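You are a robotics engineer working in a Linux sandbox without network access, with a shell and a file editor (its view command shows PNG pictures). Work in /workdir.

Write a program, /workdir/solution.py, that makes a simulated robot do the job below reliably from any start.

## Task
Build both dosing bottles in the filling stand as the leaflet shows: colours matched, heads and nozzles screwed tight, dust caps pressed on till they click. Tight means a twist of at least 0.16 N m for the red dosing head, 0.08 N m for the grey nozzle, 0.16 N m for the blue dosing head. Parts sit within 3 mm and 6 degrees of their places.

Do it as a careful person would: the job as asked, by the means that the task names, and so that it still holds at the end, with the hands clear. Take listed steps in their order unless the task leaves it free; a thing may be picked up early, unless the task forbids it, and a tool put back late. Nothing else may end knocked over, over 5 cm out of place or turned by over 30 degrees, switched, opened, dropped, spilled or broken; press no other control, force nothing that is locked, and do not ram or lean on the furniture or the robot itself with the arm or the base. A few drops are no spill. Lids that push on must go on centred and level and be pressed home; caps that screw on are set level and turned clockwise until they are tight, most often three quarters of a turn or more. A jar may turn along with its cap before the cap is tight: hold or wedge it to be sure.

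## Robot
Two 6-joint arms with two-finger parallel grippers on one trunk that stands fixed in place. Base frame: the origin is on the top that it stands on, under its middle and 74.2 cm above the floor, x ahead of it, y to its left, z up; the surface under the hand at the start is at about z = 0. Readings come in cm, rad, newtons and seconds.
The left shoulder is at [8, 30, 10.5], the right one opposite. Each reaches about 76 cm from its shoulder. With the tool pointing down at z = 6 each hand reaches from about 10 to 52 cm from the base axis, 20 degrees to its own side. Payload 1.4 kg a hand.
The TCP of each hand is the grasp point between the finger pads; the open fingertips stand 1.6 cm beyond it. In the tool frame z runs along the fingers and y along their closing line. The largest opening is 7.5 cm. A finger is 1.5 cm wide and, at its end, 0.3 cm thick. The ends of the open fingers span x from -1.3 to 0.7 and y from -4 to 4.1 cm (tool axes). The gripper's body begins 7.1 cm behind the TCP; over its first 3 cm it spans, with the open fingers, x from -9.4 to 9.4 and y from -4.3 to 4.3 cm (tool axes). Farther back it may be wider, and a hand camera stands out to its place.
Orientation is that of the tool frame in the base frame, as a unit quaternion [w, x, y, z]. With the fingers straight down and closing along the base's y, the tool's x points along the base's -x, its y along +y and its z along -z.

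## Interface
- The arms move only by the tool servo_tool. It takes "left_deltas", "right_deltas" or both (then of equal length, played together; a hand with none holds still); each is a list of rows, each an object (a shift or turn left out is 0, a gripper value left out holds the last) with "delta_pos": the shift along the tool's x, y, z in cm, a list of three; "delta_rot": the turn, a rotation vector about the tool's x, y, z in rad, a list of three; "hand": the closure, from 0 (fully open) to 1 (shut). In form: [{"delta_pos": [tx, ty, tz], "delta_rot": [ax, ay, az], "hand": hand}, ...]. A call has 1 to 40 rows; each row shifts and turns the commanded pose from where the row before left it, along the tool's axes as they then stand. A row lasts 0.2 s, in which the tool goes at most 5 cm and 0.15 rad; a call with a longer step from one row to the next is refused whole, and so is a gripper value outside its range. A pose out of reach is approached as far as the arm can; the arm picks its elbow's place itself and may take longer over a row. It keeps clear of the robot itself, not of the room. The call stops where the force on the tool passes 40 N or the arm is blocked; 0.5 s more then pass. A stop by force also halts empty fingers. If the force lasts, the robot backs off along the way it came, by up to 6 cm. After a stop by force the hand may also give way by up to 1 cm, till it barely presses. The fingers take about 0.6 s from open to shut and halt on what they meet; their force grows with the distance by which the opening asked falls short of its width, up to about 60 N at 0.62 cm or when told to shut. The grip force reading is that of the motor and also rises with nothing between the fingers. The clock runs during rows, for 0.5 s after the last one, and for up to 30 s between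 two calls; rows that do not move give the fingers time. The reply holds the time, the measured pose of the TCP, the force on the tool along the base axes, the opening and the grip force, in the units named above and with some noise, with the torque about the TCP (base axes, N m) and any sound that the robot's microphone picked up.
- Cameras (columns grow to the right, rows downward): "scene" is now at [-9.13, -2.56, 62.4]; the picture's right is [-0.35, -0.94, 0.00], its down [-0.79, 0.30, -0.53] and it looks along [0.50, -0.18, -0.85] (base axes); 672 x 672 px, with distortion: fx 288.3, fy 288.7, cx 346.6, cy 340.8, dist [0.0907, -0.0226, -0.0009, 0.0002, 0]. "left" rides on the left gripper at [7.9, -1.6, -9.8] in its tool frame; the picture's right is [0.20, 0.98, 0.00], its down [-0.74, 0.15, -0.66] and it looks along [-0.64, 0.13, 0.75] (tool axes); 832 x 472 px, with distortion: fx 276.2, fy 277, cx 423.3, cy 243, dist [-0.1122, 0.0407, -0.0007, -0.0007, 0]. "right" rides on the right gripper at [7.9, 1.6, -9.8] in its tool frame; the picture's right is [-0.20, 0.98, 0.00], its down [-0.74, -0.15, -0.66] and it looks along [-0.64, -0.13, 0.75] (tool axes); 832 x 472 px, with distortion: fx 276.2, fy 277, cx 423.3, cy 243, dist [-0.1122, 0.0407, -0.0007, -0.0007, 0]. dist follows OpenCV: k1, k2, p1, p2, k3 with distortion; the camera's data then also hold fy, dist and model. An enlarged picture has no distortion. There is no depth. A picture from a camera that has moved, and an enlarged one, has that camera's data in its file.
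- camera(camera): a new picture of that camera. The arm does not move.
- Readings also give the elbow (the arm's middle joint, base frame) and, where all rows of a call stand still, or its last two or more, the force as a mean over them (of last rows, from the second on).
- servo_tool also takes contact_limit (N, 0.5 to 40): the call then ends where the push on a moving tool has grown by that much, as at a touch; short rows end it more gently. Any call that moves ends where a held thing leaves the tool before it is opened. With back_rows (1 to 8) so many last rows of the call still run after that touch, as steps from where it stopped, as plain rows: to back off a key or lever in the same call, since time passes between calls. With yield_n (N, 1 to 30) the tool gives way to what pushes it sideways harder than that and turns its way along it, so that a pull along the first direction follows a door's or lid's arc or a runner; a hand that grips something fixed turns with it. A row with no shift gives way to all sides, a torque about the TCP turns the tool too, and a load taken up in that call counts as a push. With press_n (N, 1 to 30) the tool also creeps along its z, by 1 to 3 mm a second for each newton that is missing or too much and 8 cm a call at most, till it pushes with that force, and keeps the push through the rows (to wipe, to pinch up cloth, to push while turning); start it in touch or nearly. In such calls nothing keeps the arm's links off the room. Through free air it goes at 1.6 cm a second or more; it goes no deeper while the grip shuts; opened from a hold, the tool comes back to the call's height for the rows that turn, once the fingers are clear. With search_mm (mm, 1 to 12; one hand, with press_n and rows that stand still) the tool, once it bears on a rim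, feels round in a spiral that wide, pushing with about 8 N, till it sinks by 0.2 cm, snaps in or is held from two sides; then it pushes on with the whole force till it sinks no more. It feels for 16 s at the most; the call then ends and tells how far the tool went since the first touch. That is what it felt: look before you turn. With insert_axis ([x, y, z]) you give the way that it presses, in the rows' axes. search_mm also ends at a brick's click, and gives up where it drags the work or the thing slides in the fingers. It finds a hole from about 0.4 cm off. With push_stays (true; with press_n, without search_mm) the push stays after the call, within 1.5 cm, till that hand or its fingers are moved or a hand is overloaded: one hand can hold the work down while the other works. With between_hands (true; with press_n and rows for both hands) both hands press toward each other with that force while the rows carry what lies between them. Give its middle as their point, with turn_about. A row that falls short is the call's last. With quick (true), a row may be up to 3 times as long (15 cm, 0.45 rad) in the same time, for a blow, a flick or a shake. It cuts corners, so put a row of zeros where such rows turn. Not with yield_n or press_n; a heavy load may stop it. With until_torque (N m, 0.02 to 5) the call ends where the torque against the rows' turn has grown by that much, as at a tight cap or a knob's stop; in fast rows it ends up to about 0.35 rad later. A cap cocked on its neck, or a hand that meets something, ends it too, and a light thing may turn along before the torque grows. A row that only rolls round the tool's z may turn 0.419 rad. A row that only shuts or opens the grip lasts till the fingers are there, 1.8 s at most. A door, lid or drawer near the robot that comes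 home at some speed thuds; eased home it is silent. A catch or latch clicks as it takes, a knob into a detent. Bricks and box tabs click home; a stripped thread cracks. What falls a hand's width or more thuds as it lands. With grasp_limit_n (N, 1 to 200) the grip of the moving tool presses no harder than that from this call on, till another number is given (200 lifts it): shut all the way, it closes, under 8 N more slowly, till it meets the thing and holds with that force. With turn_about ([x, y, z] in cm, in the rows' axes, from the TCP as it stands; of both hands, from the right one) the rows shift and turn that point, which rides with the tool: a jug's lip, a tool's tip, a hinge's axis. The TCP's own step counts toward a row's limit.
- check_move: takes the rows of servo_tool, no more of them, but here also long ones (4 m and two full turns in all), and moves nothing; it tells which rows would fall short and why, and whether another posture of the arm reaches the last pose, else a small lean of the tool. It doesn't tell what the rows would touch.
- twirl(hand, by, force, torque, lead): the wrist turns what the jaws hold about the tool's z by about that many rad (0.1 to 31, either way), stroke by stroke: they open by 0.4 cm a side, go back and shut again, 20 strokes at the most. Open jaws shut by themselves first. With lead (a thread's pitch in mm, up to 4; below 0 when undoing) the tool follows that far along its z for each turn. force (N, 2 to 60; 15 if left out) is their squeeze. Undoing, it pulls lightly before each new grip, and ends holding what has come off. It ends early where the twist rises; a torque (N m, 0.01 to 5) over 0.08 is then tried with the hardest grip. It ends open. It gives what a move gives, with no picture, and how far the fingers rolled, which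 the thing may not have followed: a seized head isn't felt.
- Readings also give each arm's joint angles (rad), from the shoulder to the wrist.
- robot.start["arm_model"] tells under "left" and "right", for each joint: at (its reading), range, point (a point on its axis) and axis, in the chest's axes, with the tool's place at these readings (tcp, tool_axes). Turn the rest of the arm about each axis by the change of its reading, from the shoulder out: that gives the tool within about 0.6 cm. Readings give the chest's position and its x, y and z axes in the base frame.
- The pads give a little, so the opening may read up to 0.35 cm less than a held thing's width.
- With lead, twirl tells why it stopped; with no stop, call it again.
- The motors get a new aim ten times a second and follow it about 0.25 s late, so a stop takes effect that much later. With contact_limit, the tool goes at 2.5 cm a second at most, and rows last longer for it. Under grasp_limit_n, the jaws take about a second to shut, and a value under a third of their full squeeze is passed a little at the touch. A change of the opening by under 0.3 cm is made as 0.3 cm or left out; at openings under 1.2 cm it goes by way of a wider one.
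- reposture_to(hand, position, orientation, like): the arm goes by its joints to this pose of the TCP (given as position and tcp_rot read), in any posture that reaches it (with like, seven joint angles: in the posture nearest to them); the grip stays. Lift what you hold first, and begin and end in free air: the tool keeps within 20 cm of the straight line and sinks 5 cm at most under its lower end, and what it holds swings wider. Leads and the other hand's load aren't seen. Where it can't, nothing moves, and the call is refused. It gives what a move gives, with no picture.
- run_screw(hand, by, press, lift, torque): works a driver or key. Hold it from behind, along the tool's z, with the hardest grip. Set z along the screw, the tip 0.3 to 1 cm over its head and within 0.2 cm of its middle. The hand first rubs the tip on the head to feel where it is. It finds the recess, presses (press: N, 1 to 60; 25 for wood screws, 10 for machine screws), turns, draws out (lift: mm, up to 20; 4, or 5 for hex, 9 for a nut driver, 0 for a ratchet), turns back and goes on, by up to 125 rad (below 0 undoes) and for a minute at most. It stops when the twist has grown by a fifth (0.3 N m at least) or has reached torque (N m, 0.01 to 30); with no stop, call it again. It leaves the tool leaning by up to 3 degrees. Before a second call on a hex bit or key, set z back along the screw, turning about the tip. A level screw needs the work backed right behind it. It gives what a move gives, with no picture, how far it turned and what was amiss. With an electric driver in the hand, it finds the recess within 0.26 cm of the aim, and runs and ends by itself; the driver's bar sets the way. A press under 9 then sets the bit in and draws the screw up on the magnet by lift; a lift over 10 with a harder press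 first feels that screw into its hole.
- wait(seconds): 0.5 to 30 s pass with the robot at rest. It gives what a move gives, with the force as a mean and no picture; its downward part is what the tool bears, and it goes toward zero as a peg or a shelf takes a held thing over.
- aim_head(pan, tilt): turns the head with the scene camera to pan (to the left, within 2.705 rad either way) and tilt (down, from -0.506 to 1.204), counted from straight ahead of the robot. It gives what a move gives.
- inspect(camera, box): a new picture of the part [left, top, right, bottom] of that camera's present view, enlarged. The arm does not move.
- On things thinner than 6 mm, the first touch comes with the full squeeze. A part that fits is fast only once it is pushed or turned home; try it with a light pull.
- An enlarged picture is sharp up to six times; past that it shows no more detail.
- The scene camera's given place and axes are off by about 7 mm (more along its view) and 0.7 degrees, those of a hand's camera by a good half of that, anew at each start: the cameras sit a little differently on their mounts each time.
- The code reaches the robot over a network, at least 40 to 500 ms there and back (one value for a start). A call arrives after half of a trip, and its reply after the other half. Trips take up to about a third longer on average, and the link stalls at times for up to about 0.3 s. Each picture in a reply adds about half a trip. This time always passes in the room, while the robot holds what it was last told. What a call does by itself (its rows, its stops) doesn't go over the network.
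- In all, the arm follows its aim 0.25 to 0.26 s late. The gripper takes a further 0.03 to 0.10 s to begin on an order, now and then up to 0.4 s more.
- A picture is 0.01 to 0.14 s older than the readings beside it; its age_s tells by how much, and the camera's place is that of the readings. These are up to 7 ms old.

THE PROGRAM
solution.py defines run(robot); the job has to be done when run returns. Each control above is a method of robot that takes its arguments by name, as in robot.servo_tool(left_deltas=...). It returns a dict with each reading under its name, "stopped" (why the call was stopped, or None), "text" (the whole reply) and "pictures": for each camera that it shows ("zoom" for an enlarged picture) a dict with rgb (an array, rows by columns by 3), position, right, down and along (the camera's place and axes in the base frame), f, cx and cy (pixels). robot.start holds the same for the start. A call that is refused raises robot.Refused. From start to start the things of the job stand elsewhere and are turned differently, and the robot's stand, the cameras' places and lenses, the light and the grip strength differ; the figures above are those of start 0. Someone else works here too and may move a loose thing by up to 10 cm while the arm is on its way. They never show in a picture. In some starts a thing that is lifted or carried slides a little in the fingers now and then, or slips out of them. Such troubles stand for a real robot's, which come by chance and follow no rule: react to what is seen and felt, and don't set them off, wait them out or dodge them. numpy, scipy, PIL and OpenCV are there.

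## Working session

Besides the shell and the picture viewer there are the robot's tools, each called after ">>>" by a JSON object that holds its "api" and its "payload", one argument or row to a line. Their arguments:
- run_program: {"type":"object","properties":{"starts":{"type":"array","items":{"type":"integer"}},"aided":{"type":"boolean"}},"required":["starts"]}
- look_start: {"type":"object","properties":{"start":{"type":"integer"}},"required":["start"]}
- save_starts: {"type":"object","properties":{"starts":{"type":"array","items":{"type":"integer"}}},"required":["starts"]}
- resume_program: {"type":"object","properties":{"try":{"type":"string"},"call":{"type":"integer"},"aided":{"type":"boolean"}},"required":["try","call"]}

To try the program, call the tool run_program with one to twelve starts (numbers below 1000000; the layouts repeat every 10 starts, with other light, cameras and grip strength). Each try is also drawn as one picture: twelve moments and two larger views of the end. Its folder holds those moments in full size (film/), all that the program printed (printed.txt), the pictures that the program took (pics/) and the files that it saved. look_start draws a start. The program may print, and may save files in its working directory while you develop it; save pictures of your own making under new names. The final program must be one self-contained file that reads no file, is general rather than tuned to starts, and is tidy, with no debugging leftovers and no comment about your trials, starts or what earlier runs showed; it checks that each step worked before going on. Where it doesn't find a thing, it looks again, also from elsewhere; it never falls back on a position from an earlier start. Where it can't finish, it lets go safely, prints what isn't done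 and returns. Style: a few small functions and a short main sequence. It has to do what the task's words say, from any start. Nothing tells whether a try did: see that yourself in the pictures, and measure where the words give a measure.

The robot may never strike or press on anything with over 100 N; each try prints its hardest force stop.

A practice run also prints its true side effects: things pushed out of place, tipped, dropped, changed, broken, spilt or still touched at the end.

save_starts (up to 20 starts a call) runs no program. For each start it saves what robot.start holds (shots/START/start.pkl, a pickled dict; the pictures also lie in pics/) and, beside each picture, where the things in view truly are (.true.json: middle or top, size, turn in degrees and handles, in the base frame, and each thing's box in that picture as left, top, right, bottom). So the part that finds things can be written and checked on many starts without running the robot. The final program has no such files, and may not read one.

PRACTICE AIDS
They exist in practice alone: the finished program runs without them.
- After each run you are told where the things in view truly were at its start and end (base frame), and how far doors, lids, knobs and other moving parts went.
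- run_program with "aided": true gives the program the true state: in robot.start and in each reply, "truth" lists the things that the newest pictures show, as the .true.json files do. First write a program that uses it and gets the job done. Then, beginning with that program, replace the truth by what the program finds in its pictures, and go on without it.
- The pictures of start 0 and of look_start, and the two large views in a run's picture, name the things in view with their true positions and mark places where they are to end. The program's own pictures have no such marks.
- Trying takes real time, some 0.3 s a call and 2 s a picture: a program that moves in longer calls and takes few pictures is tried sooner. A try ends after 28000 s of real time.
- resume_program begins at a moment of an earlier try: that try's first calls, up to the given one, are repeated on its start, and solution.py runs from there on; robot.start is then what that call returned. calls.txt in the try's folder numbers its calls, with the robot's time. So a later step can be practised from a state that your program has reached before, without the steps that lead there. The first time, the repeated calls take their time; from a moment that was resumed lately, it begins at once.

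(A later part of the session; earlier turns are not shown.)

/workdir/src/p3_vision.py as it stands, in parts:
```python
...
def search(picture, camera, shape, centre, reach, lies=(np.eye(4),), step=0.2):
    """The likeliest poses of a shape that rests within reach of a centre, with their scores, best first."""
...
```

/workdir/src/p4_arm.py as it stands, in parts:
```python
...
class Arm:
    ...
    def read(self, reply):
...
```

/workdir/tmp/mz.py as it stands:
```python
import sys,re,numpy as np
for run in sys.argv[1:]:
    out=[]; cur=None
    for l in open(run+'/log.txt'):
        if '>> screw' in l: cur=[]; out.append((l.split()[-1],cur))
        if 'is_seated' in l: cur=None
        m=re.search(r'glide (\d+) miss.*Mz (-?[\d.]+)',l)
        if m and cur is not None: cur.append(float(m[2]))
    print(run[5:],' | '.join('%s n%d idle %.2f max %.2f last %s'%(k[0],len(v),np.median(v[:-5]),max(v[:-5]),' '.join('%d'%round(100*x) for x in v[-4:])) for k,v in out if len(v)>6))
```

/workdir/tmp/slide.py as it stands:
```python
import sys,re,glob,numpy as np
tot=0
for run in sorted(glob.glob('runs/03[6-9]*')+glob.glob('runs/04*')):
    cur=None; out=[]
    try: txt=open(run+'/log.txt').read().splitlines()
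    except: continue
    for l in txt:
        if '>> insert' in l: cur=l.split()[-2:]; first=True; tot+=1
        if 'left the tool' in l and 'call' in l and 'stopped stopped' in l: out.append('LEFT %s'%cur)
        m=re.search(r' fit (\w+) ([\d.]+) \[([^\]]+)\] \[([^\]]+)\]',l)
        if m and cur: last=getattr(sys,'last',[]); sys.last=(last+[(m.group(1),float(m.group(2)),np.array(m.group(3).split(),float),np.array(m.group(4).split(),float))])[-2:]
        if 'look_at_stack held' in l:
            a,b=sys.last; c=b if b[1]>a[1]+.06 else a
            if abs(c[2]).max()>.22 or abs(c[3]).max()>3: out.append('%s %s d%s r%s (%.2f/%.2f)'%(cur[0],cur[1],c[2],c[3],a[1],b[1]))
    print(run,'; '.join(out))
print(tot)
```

>>> {"api": "run_program", "payload": {
  "starts": [170,171,172,173,174,175,176,177,178,179,180,181]
}}

```text
start 170: the program ran to its end; ended at 1525 s after 1031 calls; force stops 0; side effects: none; picture: runs/043_start170/film.png
truly, at the start (base frame, cm): filling stand middle [23.2, -17.7, 1.4], turned -76.0 degrees; iron oxide bottle middle [17.3, 16.9, 5.0], turned -91.0 degrees; pin guide middle [10.5, 4.9, 1.5], turned -91.0 degrees; dosing pin middle [17.4, 10.9, 3.0], turned -91.0 degrees; hanger collar middle [10.7, 16.9, 0.8], turned -91.0 degrees; cobalt oxide bottle middle [23.9, -55.3, 5.0], turned -88.0 degrees; pin guide middle [16.9, -43.6, 1.5], turned -88.0 degrees; dosing pin middle [23.9, -49.4, 3.0], turned -88.0 degrees; hanger collar middle [17.3, -55.6, 0.8], turned -88.0 degrees; red dosing head middle [17.1, -1.1, 3.1], turned 89.0 degrees; grey nozzle middle [10.5, -1.1, 1.7], turned 89.0 degrees; red dust cap middle [10.6, 10.9, 2.5], turned 89.0 degrees; blue dosing head middle [23.3, -37.4,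 3.1], turned 92.0 degrees; grey nozzle middle [16.7, -37.6, 1.7], turned 92.0 degrees; blue dust cap middle [17.1, -49.6, 2.5], turned 92.0 degrees; towel middle [32.5, 38.2, 1.7], its own corners [[28.6, 30.9, 0.1], [24.9, 40.5, 0.1], [29.6, 52.8, 0.1], [45.9, 35.1, 0.1]], 34% lying open
truly, at the end (base frame, cm): filling stand middle [23.2, -17.7, 1.4], turned -77.0 degrees; iron oxide bottle middle [22.0, -12.2, 5.4], turned 25.0 degrees; hanger collar middle [22.0, -12.3, 11.2], turned 76.0 degrees; cobalt oxide bottle middle [24.6, -23.0, 5.4], turned -89.0 degrees; hanger collar middle [24.6, -23.1, 11.2], turned -173.0 degrees; red dosing head middle [22.0, -12.2, 11.5], turned -149.0 degrees; red dust cap middle [22.0, -12.2, 13.8], turned 55.0 degrees; blue dosing head middle [24.6, -23.0, 11.5], turned 67.0 degrees; blue dust cap middle [24.6, -23.0, 13.8], turned 178.0 degrees; beige head tray middle [20.4, -46.5, 1.0], turned -88.0 degrees; towel middle [32.5, 38.2, 1.7], its own corners [[28.6, 30.9, 0.1], [24.9, 40.5, 0.1], [29.6, 52.8, 0.1], [45.9, 35.1, 0.1]], 34% lying open; blue lab t-shirt middle [23.5, -97.1, 3.9], its own corners (two of the hem, then the upper outer ends) [[37.1, -101.5, 0.0], [23.5, -98.9, -0.1], [32.1, -89.4, 0.1], [30.5, -105.0, -0.1]], the middle of its top edge [9.5, -96.2, 0.7], 13% lying open

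start 171: the program ran to its end; ended at 2322 s after 1167 calls; force stops 0; side effects: none; picture: runs/043_start171/film.png
truly, at the start (base frame, cm): filling stand middle [17.4, 1.5, 1.4], turned -111.0 degrees; iron oxide bottle middle [23.7, 38.0, 5.0], turned -87.0 degrees; pin guide middle [17.8, 25.6, 1.5], turned -87.0 degrees; dosing pin middle [24.3, 32.0, 3.0], turned -87.0 degrees; hanger collar middle [17.1, 37.6, 0.8], turned -87.0 degrees; cobalt oxide bottle middle [22.3, -34.3, 5.0], turned -90.0 degrees; pin guide middle [15.7, -22.2, 1.5], turned -90.0 degrees; dosing pin middle [22.5, -28.3, 3.0], turned -90.0 degrees; red dosing head middle [24.7, 20.0, 3.1], turned 93.0 degrees; grey nozzle middle [18.2, 19.7, 1.7], turned 93.0 degrees; red dust cap middle [17.5, 31.6, 2.5], turned 93.0 degrees; blue dosing head middle [22.4, -16.3, 3.1], turned 90.0 degrees; grey nozzle middle [15.8, -16.2, 1.7], turned 90.0 degrees; blue dust cap middle [15.7, -28.2, 2.5], turned 90.0 degrees; grey head tray middle [21.0, 28.8, 1.0], turned -87.0 degrees; beige head tray middle [19.1, -25.2, 1.0], turned -90.0 degrees
truly, at the end (base frame, cm): filling stand middle [17.4, 1.5, 1.4], turned -111.0 degrees; iron oxide bottle middle [19.4, 6.6, 5.4], turned 135.0 degrees; hanger collar middle [19.4, 6.6, 11.2], turned 41.0 degrees; cobalt oxide bottle middle [15.4, -3.8, 5.4], turned 79.0 degrees; hanger collar middle [15.4, -3.8, 11.2], turned -64.0 degrees; red dosing head middle [19.4, 6.6, 11.5], turned 5.0 degrees; red dust cap middle [19.4, 6.6, 13.8], turned -4.0 degrees; blue dosing head middle [15.4, -3.8, 11.5], turned -166.0 degrees; grey nozzle middle [15.4, -3.8, 14.3], turned 10.0 degrees; blue dust cap middle [15.4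, -3.8, 13.8], turned -180.0 degrees; towel middle [32.5, 58.2, 1.7], its own corners [[28.6, 50.9, 0.1], [24.9, 60.5, 0.1], [29.6, 72.8, 0.1], [45.9, 55.1, 0.1]], 34% lying open; blue lab t-shirt middle [23.5, -77.1, 3.9], its own corners (two of the hem, then the upper outer ends) [[37.1, -81.5, 0.0], [23.5, -78.9, -0.1], [32.1, -69.4, 0.1], [30.5, -85.0, -0.1]], the middle of its top edge [9.5, -76.2, 0.7], 13% lying open; grey head tray middle [21.0, 28.8, 1.0], turned -87.0 degrees; beige head tray middle [19.1, -25.2, 1.0], turned -90.0 degrees

start 172: the program ran to its end; ended at 1764 s after 972 calls; force stops 0; side effects: none; picture: runs/043_start172/film.png
truly, at the start (base frame, cm): filling stand middle [23.7, -39.5, 1.4], turned -78.0 degrees; iron oxide bottle middle [21.8, -2.6, 5.0], turned -85.0 degrees; pin guide middle [16.3, -15.1, 1.5], turned -85.0 degrees; dosing pin middle [22.5, -8.5, 3.0], turned -85.0 degrees; hanger collar middle [15.2, -3.2, 0.8], turned -85.0 degrees; cobalt oxide bottle middle [18.9, -76.1, 5.0], turned -93.0 degrees; pin guide middle [12.9, -63.8, 1.5], turned -93.0 degrees; dosing pin middle [19.4, -70.2, 3.0], turned -93.0 degrees; hanger collar middle [12.3, -75.8, 0.8], turned -93.0 degrees; red dosing head middle [23.4, -20.5, 3.1], turned 95.0 degrees; grey nozzle middle [16.8, -21.1, 1.7], turned 95.0 degrees; red dust cap middle [15.8, -9.1, 2.5], turned 95.0 degrees; blue dosing head middle [19.8, -58.2, 3.1], turned 87.0 degrees; grey nozzle middle [13.2, -57.8, 1.7], turned 87.0 degrees; blue dust cap middle [12.6, -69.8, 2.5], turned 87.0 degrees; towel middle [32.5, 18.2, 1.7], its own corners [[28.6, 10.9, 0.1], [24.9, 20.5, 0.1], [29.6, 32.8, 0.1], [45.9, 15.1, 0.1]], 34% lying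 open
truly, at the end (base frame, cm): filling stand middle [23.7, -39.5, 1.4], turned -78.0 degrees; iron oxide bottle middle [22.5, -34.0, 5.4], turned -149.0 degrees; hanger collar middle [22.5, -34.0, 11.2], turned 73.0 degrees; cobalt oxide bottle middle [24.8, -45.0, 5.4], turned -33.0 degrees; hanger collar middle [24.8, -45.0, 11.2], turned -154.0 degrees; red dosing head middle [22.5, -34.0, 11.5], turned 71.0 degrees; red dust cap middle [22.5, -34.0, 13.8], turned 18.0 degrees; blue dosing head middle [24.8, -45.0, 11.5], turned 136.0 degrees; blue dust cap middle [24.8, -45.0, 13.8], turned 128.0 degrees; beige head tray middle [16.1, -67.0, 1.0], turned -93.0 degrees; dosing bottle leaflet middle [47.5, -32.4, 13.3], turned -93.0 degrees

start 173: the program ran to its end; ended at 1605 s after 975 calls; force stops 0; side effects: none; picture: runs/043_start173/film.png
truly, at the start (base frame, cm): filling stand middle [21.6, -38.4, 1.4], turned -122.0 degrees; iron oxide bottle middle [21.0, -2.6, 5.0], turned -84.0 degrees; pin guide middle [15.6, -15.2, 1.5], turned -84.0 degrees; dosing pin middle [21.8, -8.6, 3.0], turned -84.0 degrees; hanger collar middle [14.5, -3.3, 0.8], turned -84.0 degrees; cobalt oxide bottle middle [19.0, -75.0, 5.0], turned -103.0 degrees; pin guide middle [15.2, -61.8, 1.5], turned -103.0 degrees; dosing pin middle [20.5, -69.2, 3.0], turned -103.0 degrees; hanger collar middle [12.6, -73.5, 0.8], turned -103.0 degrees; red dosing head middle [22.8, -20.6, 3.1], turned 96.0 degrees; grey nozzle middle [16.2, -21.2, 1.7], turned 96.0 degrees; red dust cap middle [15.0, -9.3, 2.5], turned 96.0 degrees; blue dosing head middle [23.0, -57.4, 3.1], turned 77.0 degrees; grey nozzle middle [16.5, -55.9, 1.7], turned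 77.0 degrees; blue dust cap middle [13.9, -67.7, 2.5], turned 77.0 degrees; dosing bottle leaflet middle [44.6, -28.7, 13.3], turned -90.0 degrees
truly, at the end (base frame, cm): filling stand middle [21.6, -38.4, 1.4], turned -122.0 degrees; iron oxide bottle middle [24.7, -33.6, 5.4], turned -52.0 degrees; hanger collar middle [24.7, -33.6, 11.2], turned 79.0 degrees; cobalt oxide bottle middle [18.6, -43.1, 5.4], turned -11.0 degrees; hanger collar middle [18.6, -43.1, 11.2], turned 176.0 degrees; red dosing head middle [24.7, -33.6, 11.5], turned 160.0 degrees; red dust cap middle [24.7, -33.6, 13.8], turned 21.0 degrees; blue dosing head middle [18.6, -43.1, 11.5], turned 167.0 degrees; blue dust cap middle [18.6, -43.1, 13.8], turned 111.0 degrees; beige head tray middle [17.9, -65.5, 1.0], turned -103.0 degrees; dosing bottle leaflet middle [44.6, -28.7, 13.3], turned -90.0 degrees

start 174: the program ran to its end; ended at 1723 s after 950 calls; force stops 0; side effects: none; picture: runs/043_start174/film.png
truly, at the start (base frame, cm): filling stand middle [19.5, -36.3, 1.4], turned -101.0 degrees; iron oxide bottle middle [20.8, -1.9, 5.0], turned -89.0 degrees; pin guide middle [14.5, -14.0, 1.5], turned -89.0 degrees; dosing pin middle [21.2, -7.9, 3.0], turned -89.0 degrees; hanger collar middle [14.2, -2.0, 0.8], turned -89.0 degrees; cobalt oxide bottle middle [18.2, -74.8, 5.0], turned -97.0 degrees; pin guide middle [13.1, -62.1, 1.5], turned -97.0 degrees; dosing pin middle [19.1, -68.9, 3.0], turned -97.0 degrees; hanger collar middle [11.6, -74.0, 0.8], turned -97.0 degrees; red dosing head middle [21.3, -19.9, 3.1], turned 91.0 degrees; grey nozzle middle [14.7, -20.0, 1.7], turned 91.0 degrees; red dust cap middle [14.4,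 -8.0, 2.5], turned 91.0 degrees; blue dosing head middle [20.4, -57.0, 3.1], turned 83.0 degrees; grey nozzle middle [13.8, -56.1, 1.7], turned 83.0 degrees; blue dust cap middle [12.4, -68.0, 2.5], turned 83.0 degrees; towel middle [32.5, 18.2, 1.7], its own corners [[28.6, 10.9, 0.1], [24.9, 20.5, 0.1], [29.6, 32.8, 0.1], [45.9, 15.1, 0.1]], 34% lying open
truly, at the end (base frame, cm): filling stand middle [19.5, -36.3, 1.4], turned -101.0 degrees; iron oxide bottle middle [20.6, -30.9, 5.4], turned -116.0 degrees; hanger collar middle [20.6, -30.9, 11.2], turned 27.0 degrees; cobalt oxide bottle middle [18.4, -41.8, 5.4], turned 77.0 degrees; hanger collar middle [18.4, -41.9, 11.2], turned -164.0 degrees; red dosing head middle [20.6, -30.9, 11.5], turned 121.0 degrees; red dust cap middle [20.6, -30.9, 13.8], turned 13.0 degrees; blue dosing head middle [18.4, -41.8, 11.5], turned 162.0 degrees; blue dust cap middle [18.4, -41.8, 13.8], turned 117.0 degrees; beige head tray middle [16.1, -65.5, 1.0], turned -97.0 degrees; dosing bottle leaflet middle [45.2, -40.2, 13.3], turned -98.0 degrees
blue bottle: the head is not where it was

start 175: the program ran to its end; ended at 1831 s after 939 calls; force stops 0; side effects: none; picture: runs/043_start175/film.png
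truly, at the start (base frame, cm): filling stand middle [23.9, -30.3, 1.4], turned -94.0 degrees; iron oxide bottle middle [17.3, 8.0, 5.0], turned -87.0 degrees; pin guide middle [11.3, -4.3, 1.5], turned -87.0 degrees; dosing pin middle [17.8, 2.0, 3.0], turned -87.0 degrees; hanger collar middle [10.7, 7.7, 0.8], turned -87.0 degrees; cobalt oxide bottle middle [21.8, -65.8, 5.0], turned -97.0 degrees; pin guide middle [16.6, -53.2, 1.5], turned -97.0 degrees; dosing pin middle [22.7, -59.9, 3.0], turned -97.0 degrees; hanger collar middle [15.3, -65.1, 0.8], turned -97.0 degrees; red dosing head middle [18.2, -10.0, 3.1], turned 93.0 degrees; grey nozzle middle [11.6, -10.3, 1.7], turned 93.0 degrees; red dust cap middle [11.0, 1.7, 2.5], turned 93.0 degrees; blue dosing head middle [23.9, -48.0, 3.1], turned 83.0 degrees; grey nozzle middle [17.3, -47.2, 1.7], turned 83.0 degrees; blue dust cap middle [16.0, -59.1, 2.5], turned 83.0 degrees; towel middle [32.5, 28.2, 1.7], its own corners [[28.6, 20.9, 0.1], [24.9, 30.5, 0.1], [29.6, 42.8, 0.1], [45.9, 25.1, 0.1]], 34% lying open
truly, at the end (base frame, cm): filling stand middle [23.9, -30.3, 1.4], turned -94.0 degrees; iron oxide bottle middle [24.3, -24.7, 5.4], turned 1.0 degrees; hanger collar middle [24.4, -24.7, 11.2], turned 128.0 degrees; cobalt oxide bottle middle [23.5, -35.9, 5.4], turned 92.0 degrees; hanger collar middle [23.6, -36.0, 11.2], turned -117.0 degrees; red dosing head middle [24.3, -24.7, 11.5], turned -164.0 degrees; red dust cap middle [24.3, -24.7, 13.8], turned 26.0 degrees; blue dosing head middle [23.5, -35.9, 11.5], turned -108.0 degrees; blue dust cap middle [23.5, -35.9, 13.8], turned 136.0 degrees; beige head tray middle [19.7, -56.5, 1.0], turned -97.0 degrees; towel middle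 [32.5, 28.2, 1.7], its own corners [[28.6, 20.9, 0.1], [24.9, 30.5, 0.1], [29.6, 42.8, 0.1], [45.9, 25.1, 0.1]], 34% lying open; dosing bottle leaflet middle [47.9, -35.8, 13.3], turned -91.0 degrees

start 176: the program ran to its end; ended at 1590 s after 936 calls; force stops 0; side effects: none; picture: runs/043_start176/film.png
truly, at the start (base frame, cm): filling stand middle [23.3, -28.9, 1.4], turned -91.0 degrees; iron oxide bottle middle [23.7, 5.9, 5.0], turned -98.0 degrees; pin guide middle [15.5, -5.1, 1.5], turned -98.0 degrees; dosing pin middle [23.1, -0.1, 3.0], turned -98.0 degrees; hanger collar middle [17.2, 6.8, 0.8], turned -98.0 degrees; cobalt oxide bottle middle [21.1, -63.5, 5.0], turned -88.0 degrees; pin guide middle [14.0, -51.8, 1.5], turned -88.0 degrees; dosing pin middle [21.0, -57.5, 3.0], turned -88.0 degrees; hanger collar middle [14.5, -63.8, 0.8], turned -88.0 degrees; red dosing head middle [21.2, -11.9, 3.1], turned 82.0 degrees; grey nozzle middle [14.6, -11.0, 1.7], turned 82.0 degrees; red dust cap middle [16.4, 0.9, 2.5], turned 82.0 degrees; blue dosing head middle [20.4, -45.5, 3.1], turned 92.0 degrees; grey nozzle middle [13.8, -45.8, 1.7], turned 92.0 degrees; blue dust cap middle [14.2, -57.8, 2.5], turned 92.0 degrees; towel middle [32.5, 28.2, 1.7], its own corners [[28.6, 20.9, 0.1], [24.9, 30.5, 0.1], [29.6, 42.8, 0.1], [45.9, 25.1, 0.1]], 34% lying open
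truly, at the end (base frame, cm): filling stand middle [23.3, -28.9, 1.4], turned -92.0 degrees; iron oxide bottle middle [23.5, -23.4, 5.4], turned 158.0 degrees; hanger collar middle [23.5, -23.4, 11.2], turned 101.0 degrees; cobalt oxide bottle middle [23.1, -34.6, 5.4], turned -154.0 degrees; hanger collar middle [23.2, -34.6, 11.2], turned 158.0 degrees; red dosing head middle [23.5, -23.4, 11.5], turned -4.0 degrees; red dust cap middle [23.5, -23.4, 13.8], turned 32.0 degrees; blue dosing head middle [23.1, -34.6, 11.5], turned 14.0 degrees; blue dust cap middle [23.1, -34.6, 13.8], turned 151.0 degrees; beige head tray middle [17.5, -54.7, 1.0], turned -88.0 degrees; towel middle [32.5, 28.2, 1.7], its own corners [[28.6, 20.9, 0.1], [24.9, 30.5, 0.1], [29.6, 42.8, 0.1], [45.9, 25.1, 0.1]], 34% lying open

start 177: the program ran to its end; ended at 1583 s after 962 calls; force stops 0; side effects: none; picture: runs/043_start177/film.png
truly, at the start (base frame, cm): filling stand middle [22.5, -39.4, 1.4], turned -88.0 degrees; iron oxide bottle middle [23.1, -1.9, 5.0], turned -87.0 degrees; pin guide middle [17.1, -14.2, 1.5], turned -87.0 degrees; dosing pin middle [23.6, -7.9, 3.0], turned -87.0 degrees; hanger collar middle [16.5, -2.2, 0.8], turned -87.0 degrees; cobalt oxide bottle middle [24.3, -73.6, 5.0], turned -88.0 degrees; pin guide middle [17.2, -61.9, 1.5], turned -88.0 degrees; dosing pin middle [24.3, -67.6, 3.0], turned -88.0 degrees; hanger collar middle [17.7, -73.9, 0.8], turned -88.0 degrees; red dosing head middle [24.0, -19.9, 3.1], turned 93.0 degrees; grey nozzle middle [17.4, -20.2, 1.7], turned 93.0 degrees; red dust cap middle [16.8, -8.2, 2.5], turned 93.0 degrees; blue dosing head middle [23.6, -55.7, 3.1], turned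 92.0 degrees; grey nozzle middle [17.0, -55.9, 1.7], turned 92.0 degrees; blue dust cap middle [17.5, -67.9, 2.5], turned 92.0 degrees; dosing bottle leaflet middle [50.3, -33.5, 13.3], turned -88.0 degrees
truly, at the end (base frame, cm): filling stand middle [22.5, -39.4, 1.4], turned -89.0 degrees; iron oxide bottle middle [22.3, -33.7, 5.4], turned -107.0 degrees; hanger collar middle [22.3, -33.7, 11.2], turned 81.0 degrees; cobalt oxide bottle middle [22.7, -45.0, 5.4], turned -46.0 degrees; hanger collar middle [22.7, -45.0, 11.2], turned 145.0 degrees; red dosing head middle [22.3, -33.7, 11.5], turned 94.0 degrees; red dust cap middle [22.3, -33.7, 13.8], turned 18.0 degrees; blue dosing head middle [22.7, -45.0, 11.5], turned 108.0 degrees; blue dust cap middle [22.7, -45.0, 13.8], turned 124.0 degrees; beige head tray middle [20.8, -64.8, 1.0], turned -88.0 degrees; dosing bottle leaflet middle [50.3, -33.5, 13.3], turned -88.0 degrees
red bottle: the head is not where it was

start 178: the program ran to its end; ended at 1635 s after 934 calls; force stops 0; side effects: none; picture: runs/043_start178/film.png
truly, at the start (base frame, cm): filling stand middle [20.1, -37.6, 1.4], turned -85.0 degrees; iron oxide bottle middle [20.0, -1.3, 5.0], turned -84.0 degrees; pin guide middle [14.6, -13.9, 1.5], turned -84.0 degrees; dosing pin middle [20.8, -7.2, 3.0], turned -84.0 degrees; hanger collar middle [13.4, -1.9, 0.8], turned -84.0 degrees; cobalt oxide bottle middle [16.6, -72.2, 5.0], turned -90.0 degrees; pin guide middle [9.9, -60.3, 1.5], turned -90.0 degrees; dosing pin middle [16.7, -66.2, 3.0], turned -90.0 degrees; hanger collar middle [10.0, -72.3, 0.8], turned -90.0 degrees; red dosing head middle [21.8, -19.2, 3.1], turned 96.0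 degrees; grey nozzle middle [15.2, -19.8, 1.7], turned 96.0 degrees; red dust cap middle [14.0, -7.9, 2.5], turned 96.0 degrees; blue dosing head middle [16.4, -54.2, 3.1], turned 90.0 degrees; grey nozzle middle [9.8, -54.3, 1.7], turned 90.0 degrees; blue dust cap middle [9.9, -66.3, 2.5], turned 90.0 degrees; dosing bottle leaflet middle [46.6, -31.8, 13.3], turned -100.0 degrees
truly, at the end (base frame, cm): filling stand middle [20.1, -37.6, 1.4], turned -85.0 degrees; iron oxide bottle middle [19.7, -32.0, 5.4], turned -173.0 degrees; hanger collar middle [19.8, -32.0, 11.2], turned 17.0 degrees; cobalt oxide bottle middle [20.6, -43.3, 5.4], turned 6.0 degrees; hanger collar middle [20.6, -43.3, 11.2], turned -163.0 degrees; red dosing head middle [19.7, -32.0, 11.5], turned 58.0 degrees; red dust cap middle [19.7, -32.0, 13.8], turned 17.0 degrees; blue dosing head middle [20.6, -43.3, 11.5], turned 177.0 degrees; blue dust cap middle [20.6, -43.3, 13.8], turned 119.0 degrees; beige head tray middle [13.3, -63.3, 1.0], turned -90.0 degrees; dosing bottle leaflet middle [46.6, -31.8, 13.3], turned -100.0 degrees

start 179: the program ran to its end; ended at 1473 s after 934 calls; force stops 0; side effects: none; picture: runs/043_start179/film.png
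truly, at the start (base frame, cm): filling stand middle [24.2, -36.5, 1.4], turned -115.0 degrees; iron oxide bottle middle [21.0, -1.9, 5.0], turned -88.0 degrees; pin guide middle [14.7, -14.0, 1.5], turned -88.0 degrees; dosing pin middle [21.4, -7.9, 3.0], turned -88.0 degrees; hanger collar middle [14.4, -2.0, 0.8], turned -88.0 degrees; cobalt oxide bottle middle [18.6, -74.9, 5.0], turned -102.0 degrees; pin guide middle [14.6, -61.8, 1.5], turned -102.0 degrees; dosing pin middle [20.0, -69.0, 3.0], turned -102.0 degrees; hanger collar middle [12.2, -73.5, 0.8], turned -102.0 degrees; red dosing head middle [21.5, -19.8, 3.1], turned 92.0 degrees; grey nozzle middle [14.9, -20.0, 1.7], turned 92.0 degrees; red dust cap middle [14.6, -8.0, 2.5], turned 92.0 degrees; blue dosing head middle [22.3, -57.2, 3.1], turned 78.0 degrees; grey nozzle middle [15.8, -55.9, 1.7], turned 78.0 degrees; blue dust cap middle [13.4, -67.7, 2.5], turned 78.0 degrees; dosing bottle leaflet middle [46.4, -32.1, 13.3], turned -93.0 degrees
truly, at the end (base frame, cm): filling stand middle [24.1, -36.5, 1.4], turned -115.0 degrees; iron oxide bottle middle [26.6, -31.5, 5.4], turned -17.0 degrees; hanger collar middle [26.6, -31.5, 11.2], turned 108.0 degrees; cobalt oxide bottle middle [21.8, -41.7, 5.4], turned 70.0 degrees; hanger collar middle [21.8, -41.7, 11.2], turned -155.0 degrees; red dosing head middle [26.6, -31.5, 11.5], turned -161.0 degrees; red dust cap middle [26.6, -31.5, 13.8], turned 14.0 degrees; blue dosing head middle [21.8, -41.7, 11.5], turned -125.0 degrees; blue dust cap middle [21.8, -41.7, 13.8], turned 120.0 degrees; beige head tray middle [17.3, -65.4, 1.0], turned -102.0 degrees; dosing bottle leaflet middle [46.4, -32.1, 13.3], turned -93.0 degrees
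blue bottle: the collar is not where it was

start 180: the program ran to its end; ended at 1676 s after 1052 calls; force stops 0; side effects: none; picture: runs/043_start180/film.png
truly, at the start (base frame, cm): filling stand middle [23.2, -17.7, 1.4], turned -76.0 degrees; iron oxide bottle middle [17.3, 16.9, 5.0], turned -91.0 degrees; pin guide middle [10.5, 4.9, 1.5], turned -91.0 degrees; dosing pin middle [17.4, 10.9, 3.0], turned -91.0 degrees; hanger collar middle [10.7, 16.9, 0.8], turned -91.0 degrees; cobalt oxide bottle middle [23.9, -55.3, 5.0], turned -88.0 degrees; pin guide middle [16.9, -43.6, 1.5], turned -88.0 degrees; dosing pin middle [23.9, -49.4, 3.0], turned -88.0 degrees; hanger collar middle [17.3, -55.6, 0.8], turned -88.0 degrees; red dosing head middle [17.1, -1.1, 3.1], turned 89.0 degrees; grey nozzle middle [10.5, -1.1, 1.7], turned 89.0 degrees; red dust cap middle [10.6, 10.9, 2.5], turned 89.0 degrees; blue dosing head middle [23.3, -37.4, 3.1], turned 92.0 degrees; grey nozzle middle [16.7, -37.6, 1.7], turned 92.0 degrees; blue dust cap middle [17.1, -49.6, 2.5], turned 92.0 degrees; towel middle [32.5, 38.2, 1.7], its own corners [[28.6, 30.9, 0.1], [24.9, 40.5, 0.1], [29.6, 52.8, 0.1], [45.9, 35.1, 0.1]], 34% lying open
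truly, at the end (base frame, cm): filling stand middle [23.2, -17.7, 1.4], turned -77.0 degrees; iron oxide bottle middle [22.0, -12.2, 5.4], turned -130.0 degrees; hanger collar middle [22.0, -12.2, 11.2], turned 85.0 degrees; cobalt oxide bottle middle [24.5, -23.1, 5.4], turned -121.0 degrees; hanger collar middle [24.5, -23.1, 11.2], turned 151.0 degrees; red dosing head middle [22.0, -12.2, 11.5], turned 56.0 degrees; red dust cap middle [22.0, -12.2, 13.8], turned 55.0 degrees; blue dosing head middle [24.5, -23.1, 11.5], turned 34.0 degrees; blue dust cap middle [24.5, -23.1, 13.8], turned 178.0 degrees; beige head tray middle [20.4, -46.4, 1.0], turned -88.0 degrees; towel middle [32.5, 38.2, 1.7], its own corners [[28.6, 30.9, 0.1], [24.9, 40.5, 0.1], [29.6, 52.8, 0.1], [45.9, 35.1, 0.1]], 34% lying open; blue lab t-shirt middle [23.5, -97.1, 3.9], its own corners (two of the hem, then the upper outer ends) [[37.1, -101.5, 0.0], [23.5, -98.9, -0.1], [32.1, -89.4, 0.1], [30.5, -105.0, -0.1]], the middle of its top edge [9.5, -96.2, 0.7], 13% lying open
red bottle: the fingers do not get down beside the bottle

start 181: the program ran to its end; ended at 1749 s after 1137 calls; force stops 0; side effects: none; picture: runs/043_start181/film.png
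truly, at the start (base frame, cm): filling stand middle [17.4, 1.5, 1.4], turned -111.0 degrees; iron oxide bottle middle [23.7, 38.0, 5.0], turned -87.0 degrees; pin guide middle [17.8, 25.6, 1.5], turned -87.0 degrees; dosing pin middle [24.3, 32.0, 3.0], turned -87.0 degrees; hanger collar middle [17.1, 37.6, 0.8], turned -87.0 degrees; cobalt oxide bottle middle [22.3, -34.3, 5.0], turned -90.0 degrees; pin guide middle [15.7, -22.2, 1.5], turned -90.0 degrees; dosing pin middle [22.5, -28.3, 3.0], turned -90.0 degrees; red dosing head middle [24.7, 20.0, 3.1], turned 93.0 degrees; grey nozzle middle [18.2, 19.7, 1.7], turned 93.0 degrees; red dust cap middle [17.5, 31.6, 2.5], turned 93.0 degrees; blue dosing head middle [22.4, -16.3, 3.1], turned 90.0 degrees; grey nozzle middle [15.8, -16.2, 1.7], turned 90.0 degrees; blue dust cap middle [15.7, -28.2, 2.5], turned 90.0 degrees; grey head tray middle [21.0, 28.8, 1.0], turned -87.0 degrees; beige head tray middle [19.1, -25.2, 1.0], turned -90.0 degrees
truly, at the end (base frame, cm): filling stand middle [17.4, 1.5, 1.4], turned -111.0 degrees; iron oxide bottle middle [19.4, 6.7, 5.4], turned -113.0 degrees; hanger collar middle [19.3, 6.7, 11.2], turned 41.0 degrees; cobalt oxide bottle middle [15.4, -3.7, 5.4], turned 113.0 degrees; hanger collar middle [15.4, -3.7, 11.2], turned -72.0 degrees; red dosing head middle [19.4, 6.7, 11.5], turned 119.0 degrees; red dust cap middle [19.4, 6.7, 13.8], turned 67.0 degrees; blue dosing head middle [15.4, -3.7, 11.5], turned -131.0 degrees; grey nozzle middle [15.4, -3.7, 14.3], turned 2.0 degrees; blue dust cap middle [15.4, -3.7, 13.8], turned -179.0 degrees; towel middle [32.5, 58.2, 1.7], its own corners [[28.6, 50.9, 0.1], [24.9, 60.5, 0.1], [29.6, 72.8, 0.1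], [45.9, 55.1, 0.1]], 34% lying open; blue lab t-shirt middle [23.5, -77.1, 3.9], its own corners (two of the hem, then the upper outer ends) [[37.1, -81.5, 0.0], [23.5, -78.9, -0.1], [32.1, -69.4, 0.1], [30.5, -85.0, -0.1]], the middle of its top edge [9.5, -76.2, 0.7], 13% lying open; grey head tray middle [21.0, 28.8, 1.0], turned -87.0 degrees; beige head tray middle [19.1, -25.2, 1.0], turned -90.0 degrees
red bottle: the cap is not where it was
```

```bash
cd /workdir; grep -B14 -A14 "TROUBLE" runs/043_start180/log.txt | cut -c1-200 | head -60; for s in 174 177 179 181; do echo == $s; grep -E "survey|TROUBLE" runs/043_start$s/log.txt | cut -c1-200; done; python3 tmp/slide.py | tail -13; python3 tmp/stats.py runs/043_* | tail -40
```

```text
 120  210.7    survey bottle [ 24.8 -54.1] head [ 24.1 -36.1] cap [ 17.9 -48.3] guide [ 17.7 -42.4] collar [ 18.3 -54.2] pin [ 24.7 -48.1] nozzle [ 17.5 -36.4]
 120  210.7 >> park
 122  219.0    glide  miss [-0.04  0.09  0.08] tcp [ 16.03 -57.76  14.44] F [ 0.7  1.9 -1.2] Mz -0.03 open 7.49
 122  219.0 >> put_on red bottle
 122  219.0 >> pick red bottle
 123  219.0    choose_grip [0.18 0.  ]
 126  230.8    glide  miss [-0.69 -0.23 -0.59] tcp [16.4  17.88 12.35] F [-0.6 -2.  -2. ] Mz -0.02 open 6.29
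 128  230.8 fit bottle 0.75 [-0.17 -0.52  0.01] [ 0.2 -0.2] | fingers 0.81 cam [-0.082 -0.289  0.365  0.01  -0.003 -0.004]
 128  230.8    sight None [17.37 17.95  0.41] tcp [16.49 17.83 11.77] F [-0.6 -2.  -2. ] Mz -0.02 open 6.29 | 
 129  233.4    glide  miss [-0.05  0.06  0.05] tcp [17.27 17.76 10.81] F [-0.1 -2.4 -0.7] Mz -0.02 open 6.29
 130  236.3    glide  miss [-0.08  0.03  0.42] tcp [17.24 17.72  5.9 ] F [-0.1 -0.3  0.2] Mz -0.05 open 6.29
 132  236.3 fit bottle 0.80 [-0.08 -0.15  0.01] [ 0.1 -0.1] | fingers 0.66 cam [ 0.002 -0.091  0.101  0.002 -0.001 -0.001]
 132  236.3    sight None [17.19 18.01  0.42] tcp [17.24 17.72  5.79] F [-0.1 -0.3  0.2] Mz -0.05 open 6.29 | 
 133  238.9    glide  miss [0.1  0.14 0.78] tcp [17.24 17.89  5.77] F [0.4 1.1 0.5] Mz 0.01 open 6.29
 133  238.9 !! TROUBLE in pick the fingers do not get down beside the bottle
 133  238.9 >> free_hand
 136  244.8    glide  miss [-0.09 -0.   -0.16] tcp [17.17 17.89 12.41] F [1.  1.8 0.2] Mz -0.02 open 6.29
 139  252.2    glide  miss [-0.03 -0.07 -0.05] tcp [ 18.04 -20.82  20.24] F [0.1 1.4 1.6] Mz 0.00 open 7.49
 140  253.7    glide  miss [ 0.11 -0.01  0.06] tcp [ 18.17 -20.76  18.85] F [0.7 0.1 1.1] Mz 0.04 open 7.49
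 141  253.7 fit stand 0.78 | nothing 0.00 [0. 0. 0.] [0. 0.] | nothing 0.00 [0. 0. 0.] [0. 0.] | fingers 0.92 cam [ 0.015  0.026  0.042 -0.001  0.     0.001]
 141  253.7    follow_stand [ 23.41 -16.45  -0.     0.    -0.    -1.32]
 144  260.8    glide  miss [ 0.03 -0.11  0.11] tcp [13.27  8.17 14.94] F [1.7 3.2 0.9] Mz 0.04 open 7.49
 145  262.2    glide  miss [ 0.01 -0.2  -0.05] tcp [13.26  8.09 13.28] F [0.  2.2 0.6] Mz -0.01 open 7.49
 149  268.8    glide  miss [-0.1  -0.1   0.17] tcp [15.03 10.22 15.  ] F [-0.3 -2.7 -1.1] Mz -0.05 open 7.49
 150  270.2    glide  miss [ 0.07 -0.05  0.18] tcp [15.19 10.27 13.52] F [-0.9  0.6  0.7] Mz -0.02 open 7.49
 154  279.8    glide  miss [ 0.01  0.03 -0.07] tcp [12.23  9.15 14.76] F [0.7 2.2 0.7] Mz 0.02 open 7.49
 155  281.3    glide  miss [-0.13 -0.08  0.07] tcp [12.09  9.05 13.4 ] F [0.  2.2 0.4] Mz -0.03 open 7.49
 156  281.3    survey bottle [17.1 18. ] head [17.3  0. ] cap [10.6 12. ] guide [10.6  6. ] collar [10.7 17.9] pin [17.3 12. ] nozzle [10.6  0. ]
 156  281.3 >> pick red bottle
== 174
 100  196.9    survey bottle [22.3 -3.3] head [ 22.7 -21.6] cap [15.5 -9.7] guide [ 15.7 -15.8] collar [15.6 -3.6] pin [22.5 -9.5] nozzle [ 15.9 -21.8]
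 115  234.3    survey bottle [ 19.1 -77.2] head [ 21.4 -58.9] cap [ 13.2 -70.1] guide [ 14.  -64.2] collar [ 12.6 -76.1] pin [ 20.  -71.1] nozzle [ 14.7 -58.2]
 425  747.2 !! TROUBLE in sight the head is not where it was
 425  747.2 !! TROUBLE in pick the head is not where it was
 443  777.6    survey holder [ 19.9 -70.8] head [ 17.8 -68. ] cap [ 13.1 -70. ] collar [ 12.4 -75.9] nozzle [ 14.6 -58.2]
== 177
 105  180.7    survey bottle [22.1 -0.5] head [ 23.5 -18.7] cap [15.8 -7.3] guide [ 16.3 -13.2] collar [15.4 -1.2] pin [22.8 -6.6] nozzle [ 16.9 -19.3]
 120  214.2    survey bottle [ 25.8 -72.7] head [ 24.5 -54.6] cap [ 18.7 -67.2] guide [ 18.1 -61.1] collar [ 19.3 -73. ] pin [ 25.4 -66.6] nozzle [ 17.7 -55.1]
 334  502.1 !! TROUBLE in sight the head is not where it was
 334  502.1 !! TROUBLE in pick the head is not where it was
 357  540.3    survey holder [22.5 -6.7] head [ 18.9 -13.5] cap [15.8 -7.3] collar [15.4 -1.6] nozzle [ 16.8 -19.1]
== 179
 105  173.8    survey bottle [25.9 -1.7] head [ 24.3 -19.7] cap [18.6 -7.2] guide [ 18.1 -13.1] collar [19.3 -1.1] pin [25.4 -7.6] nozzle [ 17.6 -19.1]
 120  207.0    survey bottle [ 15.  -74.9] head [ 20.8 -57.5] cap [ 10.5 -66.8] guide [ 12.4 -61. ] collar [  8.7 -72.7] pin [ 17.1 -69.2] nozzle [ 14.3 -55.3]
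 552  858.3 !! TROUBLE in sight the collar is not where it was
 552  858.3 !! TROUBLE in pick the collar is not where it was
 575  895.6    survey holder [ 17.2 -68.6] cap [ 10.7 -66.5] collar [ 15.3 -71.2] nozzle [ 14.4 -55.1]
== 181
 105  161.7    survey bottle [ 20.1 -33.9] head [ 21.1 -15.9] cap [ 13.9 -27.5] guide [ 14.3 -21.5] collar [ 13.5 -33.5] pin [ 20.7 -27.9] nozzle [ 14.5 -15.6]
 204  318.1    survey bottle [25.4 38.3] head [25.4 20.2] cap [18.7 32. ] guide [18.7 26.2] collar [18.8 38.2] pin [25.6 32.2] nozzle [18.8 20.3]
 984 1571.9 !! TROUBLE in sight the cap is not where it was
 984 1571.9 !! TROUBLE in pick the cap is not where it was
1007 1609.0    survey holder [25.6 32.2] cap [19.8 23.1]
runs/043_start170 red bottle d[ 0.04 -0.02  0.28] r[ 0.2 -0.4] (0.79/0.78)
runs/043_start171 
runs/043_start172 red bottle d[ 0.05  0.01 -0.35] r[ 0.  -1.1] (0.70/0.71)
runs/043_start173 
runs/043_start174 
runs/043_start175 red nozzle d[-0.01  0.01 -0.24] r[-0.2 -0.3] (0.81/0.36)
runs/043_start176 
runs/043_start177 
runs/043_start178 blue cap d[-0.24 -0.   -0.06] r[0.1 1.2] (0.85/0.83)
runs/043_start179 
runs/043_start180 
runs/043_start181 
676
runs/043_start171 291 bottle dips 2
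runs/043_start173 185 bottle dips 2
bottle 24 resting [0.   0.   0.   1.08] sd [0. 0. 0.] time 56
   seated match min 0.44 mean [-0.02 -0.05  0.05  0.34 -0.03] absmax [0.08 0.09 0.37 0.7  1.1 ]
   look match min [0.67 0.   0.54] held change absmax [0.19 0.03 0.35 0.5  2.3 ]
guide 24 resting [0. 0. 0. 1.] sd [0. 0. 0.] time 48
   seated match min 0.80 mean [-0.01 -0.06 -0.    0.2  -0.  ] absmax [0.09 0.14 0.11 0.6  0.6 ]
   look match min [0.79 0.68 0.66] held change absmax [0.13 0.03 0.09 0.3  0.3 ]
pin 24 resting [0. 0. 0. 1.] sd [0. 0. 0.] time 47
   seated match min 0.46 mean [-0.02 -0.04 -0.06 -0.04  0.08] absmax [0.1  0.1  0.17 3.7  0.8 ]
   look match min [0.76 0.57 0.59] held change absmax [0.1  0.03 0.08 1.5  0.5 ]
head 24 resting [0. 0. 0. 1.] sd [0. 0. 0.] time 193
   seated match min 0.66 mean [ 0.    0.05  0.07 -0.3   0.19] absmax [0.1  0.13 0.14 0.8  0.6 ]
   look match min [0.71 0.48 0.44] held change absmax [0.12 0.01 0.06 0.4  1.6 ]
collar 24 resting [0. 0. 0. 1.] sd [0. 0. 0.] time 56
   seated match min 0.81 mean [ 0.01  0.06 -0.05 -0.14  0.01] absmax [0.14 0.2  0.13 0.6  0.3 ]
   look match min [0.74 0.48 0.56] held change absmax [0.08 0.02 0.06 0.2  0.8 ]
nozzle 24 resting [0. 0. 0. 1.] sd [0. 0. 0.] time 237
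   seated match min 0.61 mean [ 0.01  0.05  0.12 -0.02 -0.07] absmax [0.18 0.17 0.24 2.2  1.2 ]
   look match min [0.74 0.34 0.53] held change absmax [0.07 0.01 0.24 0.3  0.4 ]
cap 24 resting [0. 0. 0. 1.] sd [0. 0. 0.] time 61
   seated match min 0.89 mean [ 0.02  0.1  -0.04 -0.35  0.01] absmax [0.16 0.22 0.11 0.7  0.5 ]
   look match min [0.85 0.42 0.39] held change absmax [0.24 0.03 0.12 0.5  1.2 ]
```

```bash
cd /workdir; grep -A14 "^ 156 .*pick red bottle" runs/043_start180/log.txt | cut -c1-170; python3 - <<'E'
import glob,re,numpy as np
out=[]
for run in sorted(glob.glob('runs/03[78]*')+glob.glob('runs/04[1-3]*')):
    t=open(run+'/log.txt').read().splitlines(); k=0
    for i,l in enumerate(t):
        if '>> pick' in l: cur=l.split()[-2:]; k=0
        if '   sight None' in l:
            k+=1
            if k==2 and 'glide' in t[i+1]:
                m=np.array(re.search(r'miss \[([^\]]+)\]',t[i+1]).group(1).split(),float); F=np.array(re.search(r'F \[([^\]]+)\]',t[i+1]).group(1).split(),float)
                out.append((m[2],F[2],run[5:],cur))
out.sort(key=lambda x:-x[0]); print(len(out))
for o in out[:14]: print(o)
print(np.percentile([o[1] for o in out],[0,1,50,99,100]))
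E
python3 tmp/mz.py runs/043_* | tail -50 | cut -c1-160
```

```text
 156  281.3 >> pick red bottle
 157  281.3    choose_grip [0.18 0.  ]
 159  290.3    glide  miss [-0.03 -0.15  0.16] tcp [17.03 17.6  13.1 ] F [-1.3 -3.2 -2.2] Mz -0.04 open 6.29
 161  290.3 fit bottle 0.77 [-0.08 -0.05 -0.  ] [ 0.2 -0.2] | fingers 0.95 cam [-0.023 -0.004  0.015  0.002 -0.     0.   ]
 161  290.3    sight None [17.23 17.96  0.4 ] tcp [17.05 17.59 13.07] F [-1.3 -3.2 -2.2] Mz -0.04 open 6.29 | 
 162  292.6    glide  miss [ 0.    0.1  -0.78] tcp [17.17 17.8  11.3 ] F [-0.6 -3.  -1.2] Mz 0.06 open 6.29
 163  295.7    glide  miss [-0.01 -0.05  0.29] tcp [17.17 17.66  5.77] F [ 0.8 -0.5  0.3] Mz -0.01 open 6.29
 165  295.7 fit bottle 0.80 [ 0.05  0.06 -0.01] [ 0.1 -0.1] | fingers 0.74 cam [ 0.004  0.038 -0.034 -0.     0.     0.   ]
 165  295.7    sight None [17.17 18.03  0.39] tcp [17.16 17.66  5.82] F [ 0.8 -0.5  0.3] Mz -0.01 open 6.29 | 
 166  298.2    glide  miss [ 0.03 -0.06  0.07] tcp [17.15 17.7   5.03] F [0.4 0.3 0.6] Mz 0.00 open 6.29
 167  299.1    settle miss [ 0.01 -0.04  0.08]
 168  301.2    grip tcp [17.12 17.72  5.04] F [-0.5 -1.  -1. ] Mz 0.01 open 3.86
 169  303.5    glide  miss [-0.01 -0.12 -0.2 ] tcp [17.11 17.6   7.34] F [-1.3 -3.3 -2.5] Mz 0.01 open 3.86 foot 2.68
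 169  303.5 >> insert red bottle
 172  311.1    glide  miss [ 0.01 -0.09  0.06] tcp [ 21.85 -11.39   8.82] F [-0.6 -0.2 -1.2] Mz 0.00 open 3.86 foot 4.16
611
(np.float64(0.78), np.float64(0.5), '043_start180', ['red', 'bottle'])
(np.float64(0.76), np.float64(10.9), '037_start112', ['red', 'guide'])
(np.float64(0.46), np.float64(5.5), '042_start155', ['red', 'collar'])
(np.float64(0.45), np.float64(4.6), '042_start155', ['red', 'collar'])
(np.float64(0.41), np.float64(4.2), '038_start139', ['red', 'collar'])
(np.float64(0.41), np.float64(1.7), '043_start174', ['red', 'head'])
(np.float64(0.4), np.float64(0.9), '038_start132', ['blue', 'cap'])
(np.float64(0.39), np.float64(3.3), '042_start161', ['red', 'collar'])
(np.float64(0.36), np.float64(0.7), '037_start116', ['red', 'bottle'])
(np.float64(0.36), np.float64(0.3), '043_start180', ['red', 'collar'])
(np.float64(0.32), np.float64(1.1), '043_start177', ['blue', 'guide'])
(np.float64(0.31), np.float64(-0.2), '037_start115', ['red', 'bottle'])
(np.float64(0.31), np.float64(0.1), '037_start117', ['blue', 'collar'])
(np.float64(0.31), np.float64(-0.1), '037_start122', ['blue', 'bottle'])
[-1.4  -0.8   0.8   3.18 10.9 ]
043_start170 h n19 idle 0.06 max 0.08 last 4 14 32 28 | h n23 idle 0.07 max 0.19 last 32 25 26 40 | n n28 idle 0.04 max 0.08 last 8 18 35 29 | n n30 idle 0.04 m
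043_start171 h n24 idle 0.05 max 0.20 last 27 20 31 33 | h n21 idle 0.07 max 0.08 last 23 23 41 39 | n n28 idle 0.03 max 0.06 last 12 15 25 26 | n n28 idle 0.04
043_start172 h n22 idle 0.06 max 0.19 last 28 28 32 35 | h n22 idle 0.06 max 0.13 last 27 24 43 34 | n n21 idle 0.04 max 0.08 last 7 16 23 24 | n n28 idle 0.03 
043_start173 h n20 idle 0.06 max 0.08 last 21 26 28 30 | h n21 idle 0.04 max 0.08 last 26 26 33 36 | n n21 idle 0.03 max 0.07 last 1 16 19 24 | n n21 idle 0.04 
043_start174 h n20 idle 0.06 max 0.10 last 16 23 33 37 | h n20 idle 0.07 max 0.10 last 21 26 38 35 | n n22 idle 0.05 max 0.09 last 13 26 17 30 | n n28 idle 0.03
043_start175 h n20 idle 0.05 max 0.10 last 19 23 33 30 | h n20 idle 0.06 max 0.09 last 20 34 24 39 | n n27 idle 0.04 max 0.08 last 2 15 23 29 | n n27 idle 0.04 
043_start176 h n24 idle 0.05 max 0.33 last 22 19 21 31 | h n24 idle 0.05 max 0.23 last 27 17 28 32 | n n28 idle 0.04 max 0.08 last 12 16 20 22 | n n22 idle 0.05
043_start177 h n21 idle 0.04 max 0.09 last 23 26 36 35 | h n21 idle 0.06 max 0.08 last 19 26 33 29 | n n21 idle 0.04 max 0.07 last 4 12 20 26 | n n29 idle 0.04 
043_start178 h n21 idle 0.06 max 0.08 last 23 23 34 35 | h n21 idle 0.06 max 0.10 last 11 27 40 39 | n n22 idle 0.04 max 0.09 last 11 18 25 28 | n n28 idle 0.04
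043_start179 h n20 idle 0.06 max 0.08 last 18 23 30 36 | h n20 idle 0.06 max 0.10 last 24 15 33 36 | n n27 idle 0.04 max 0.07 last 4 18 28 35 | n n27 idle 0.04 
043_start180 h n23 idle 0.07 max 0.23 last 39 23 25 32 | h n23 idle 0.05 max 0.22 last 34 17 26 32 | n n28 idle 0.04 max 0.08 last 9 14 27 21 | n n31 idle 0.04 
043_start181 h n21 idle 0.04 max 0.07 last 25 28 22 47 | h n20 idle 0.05 max 0.11 last 23 23 37 39 | n n28 idle 0.03 max 0.09 last 11 18 24 20 | n n28 idle 0.05
```

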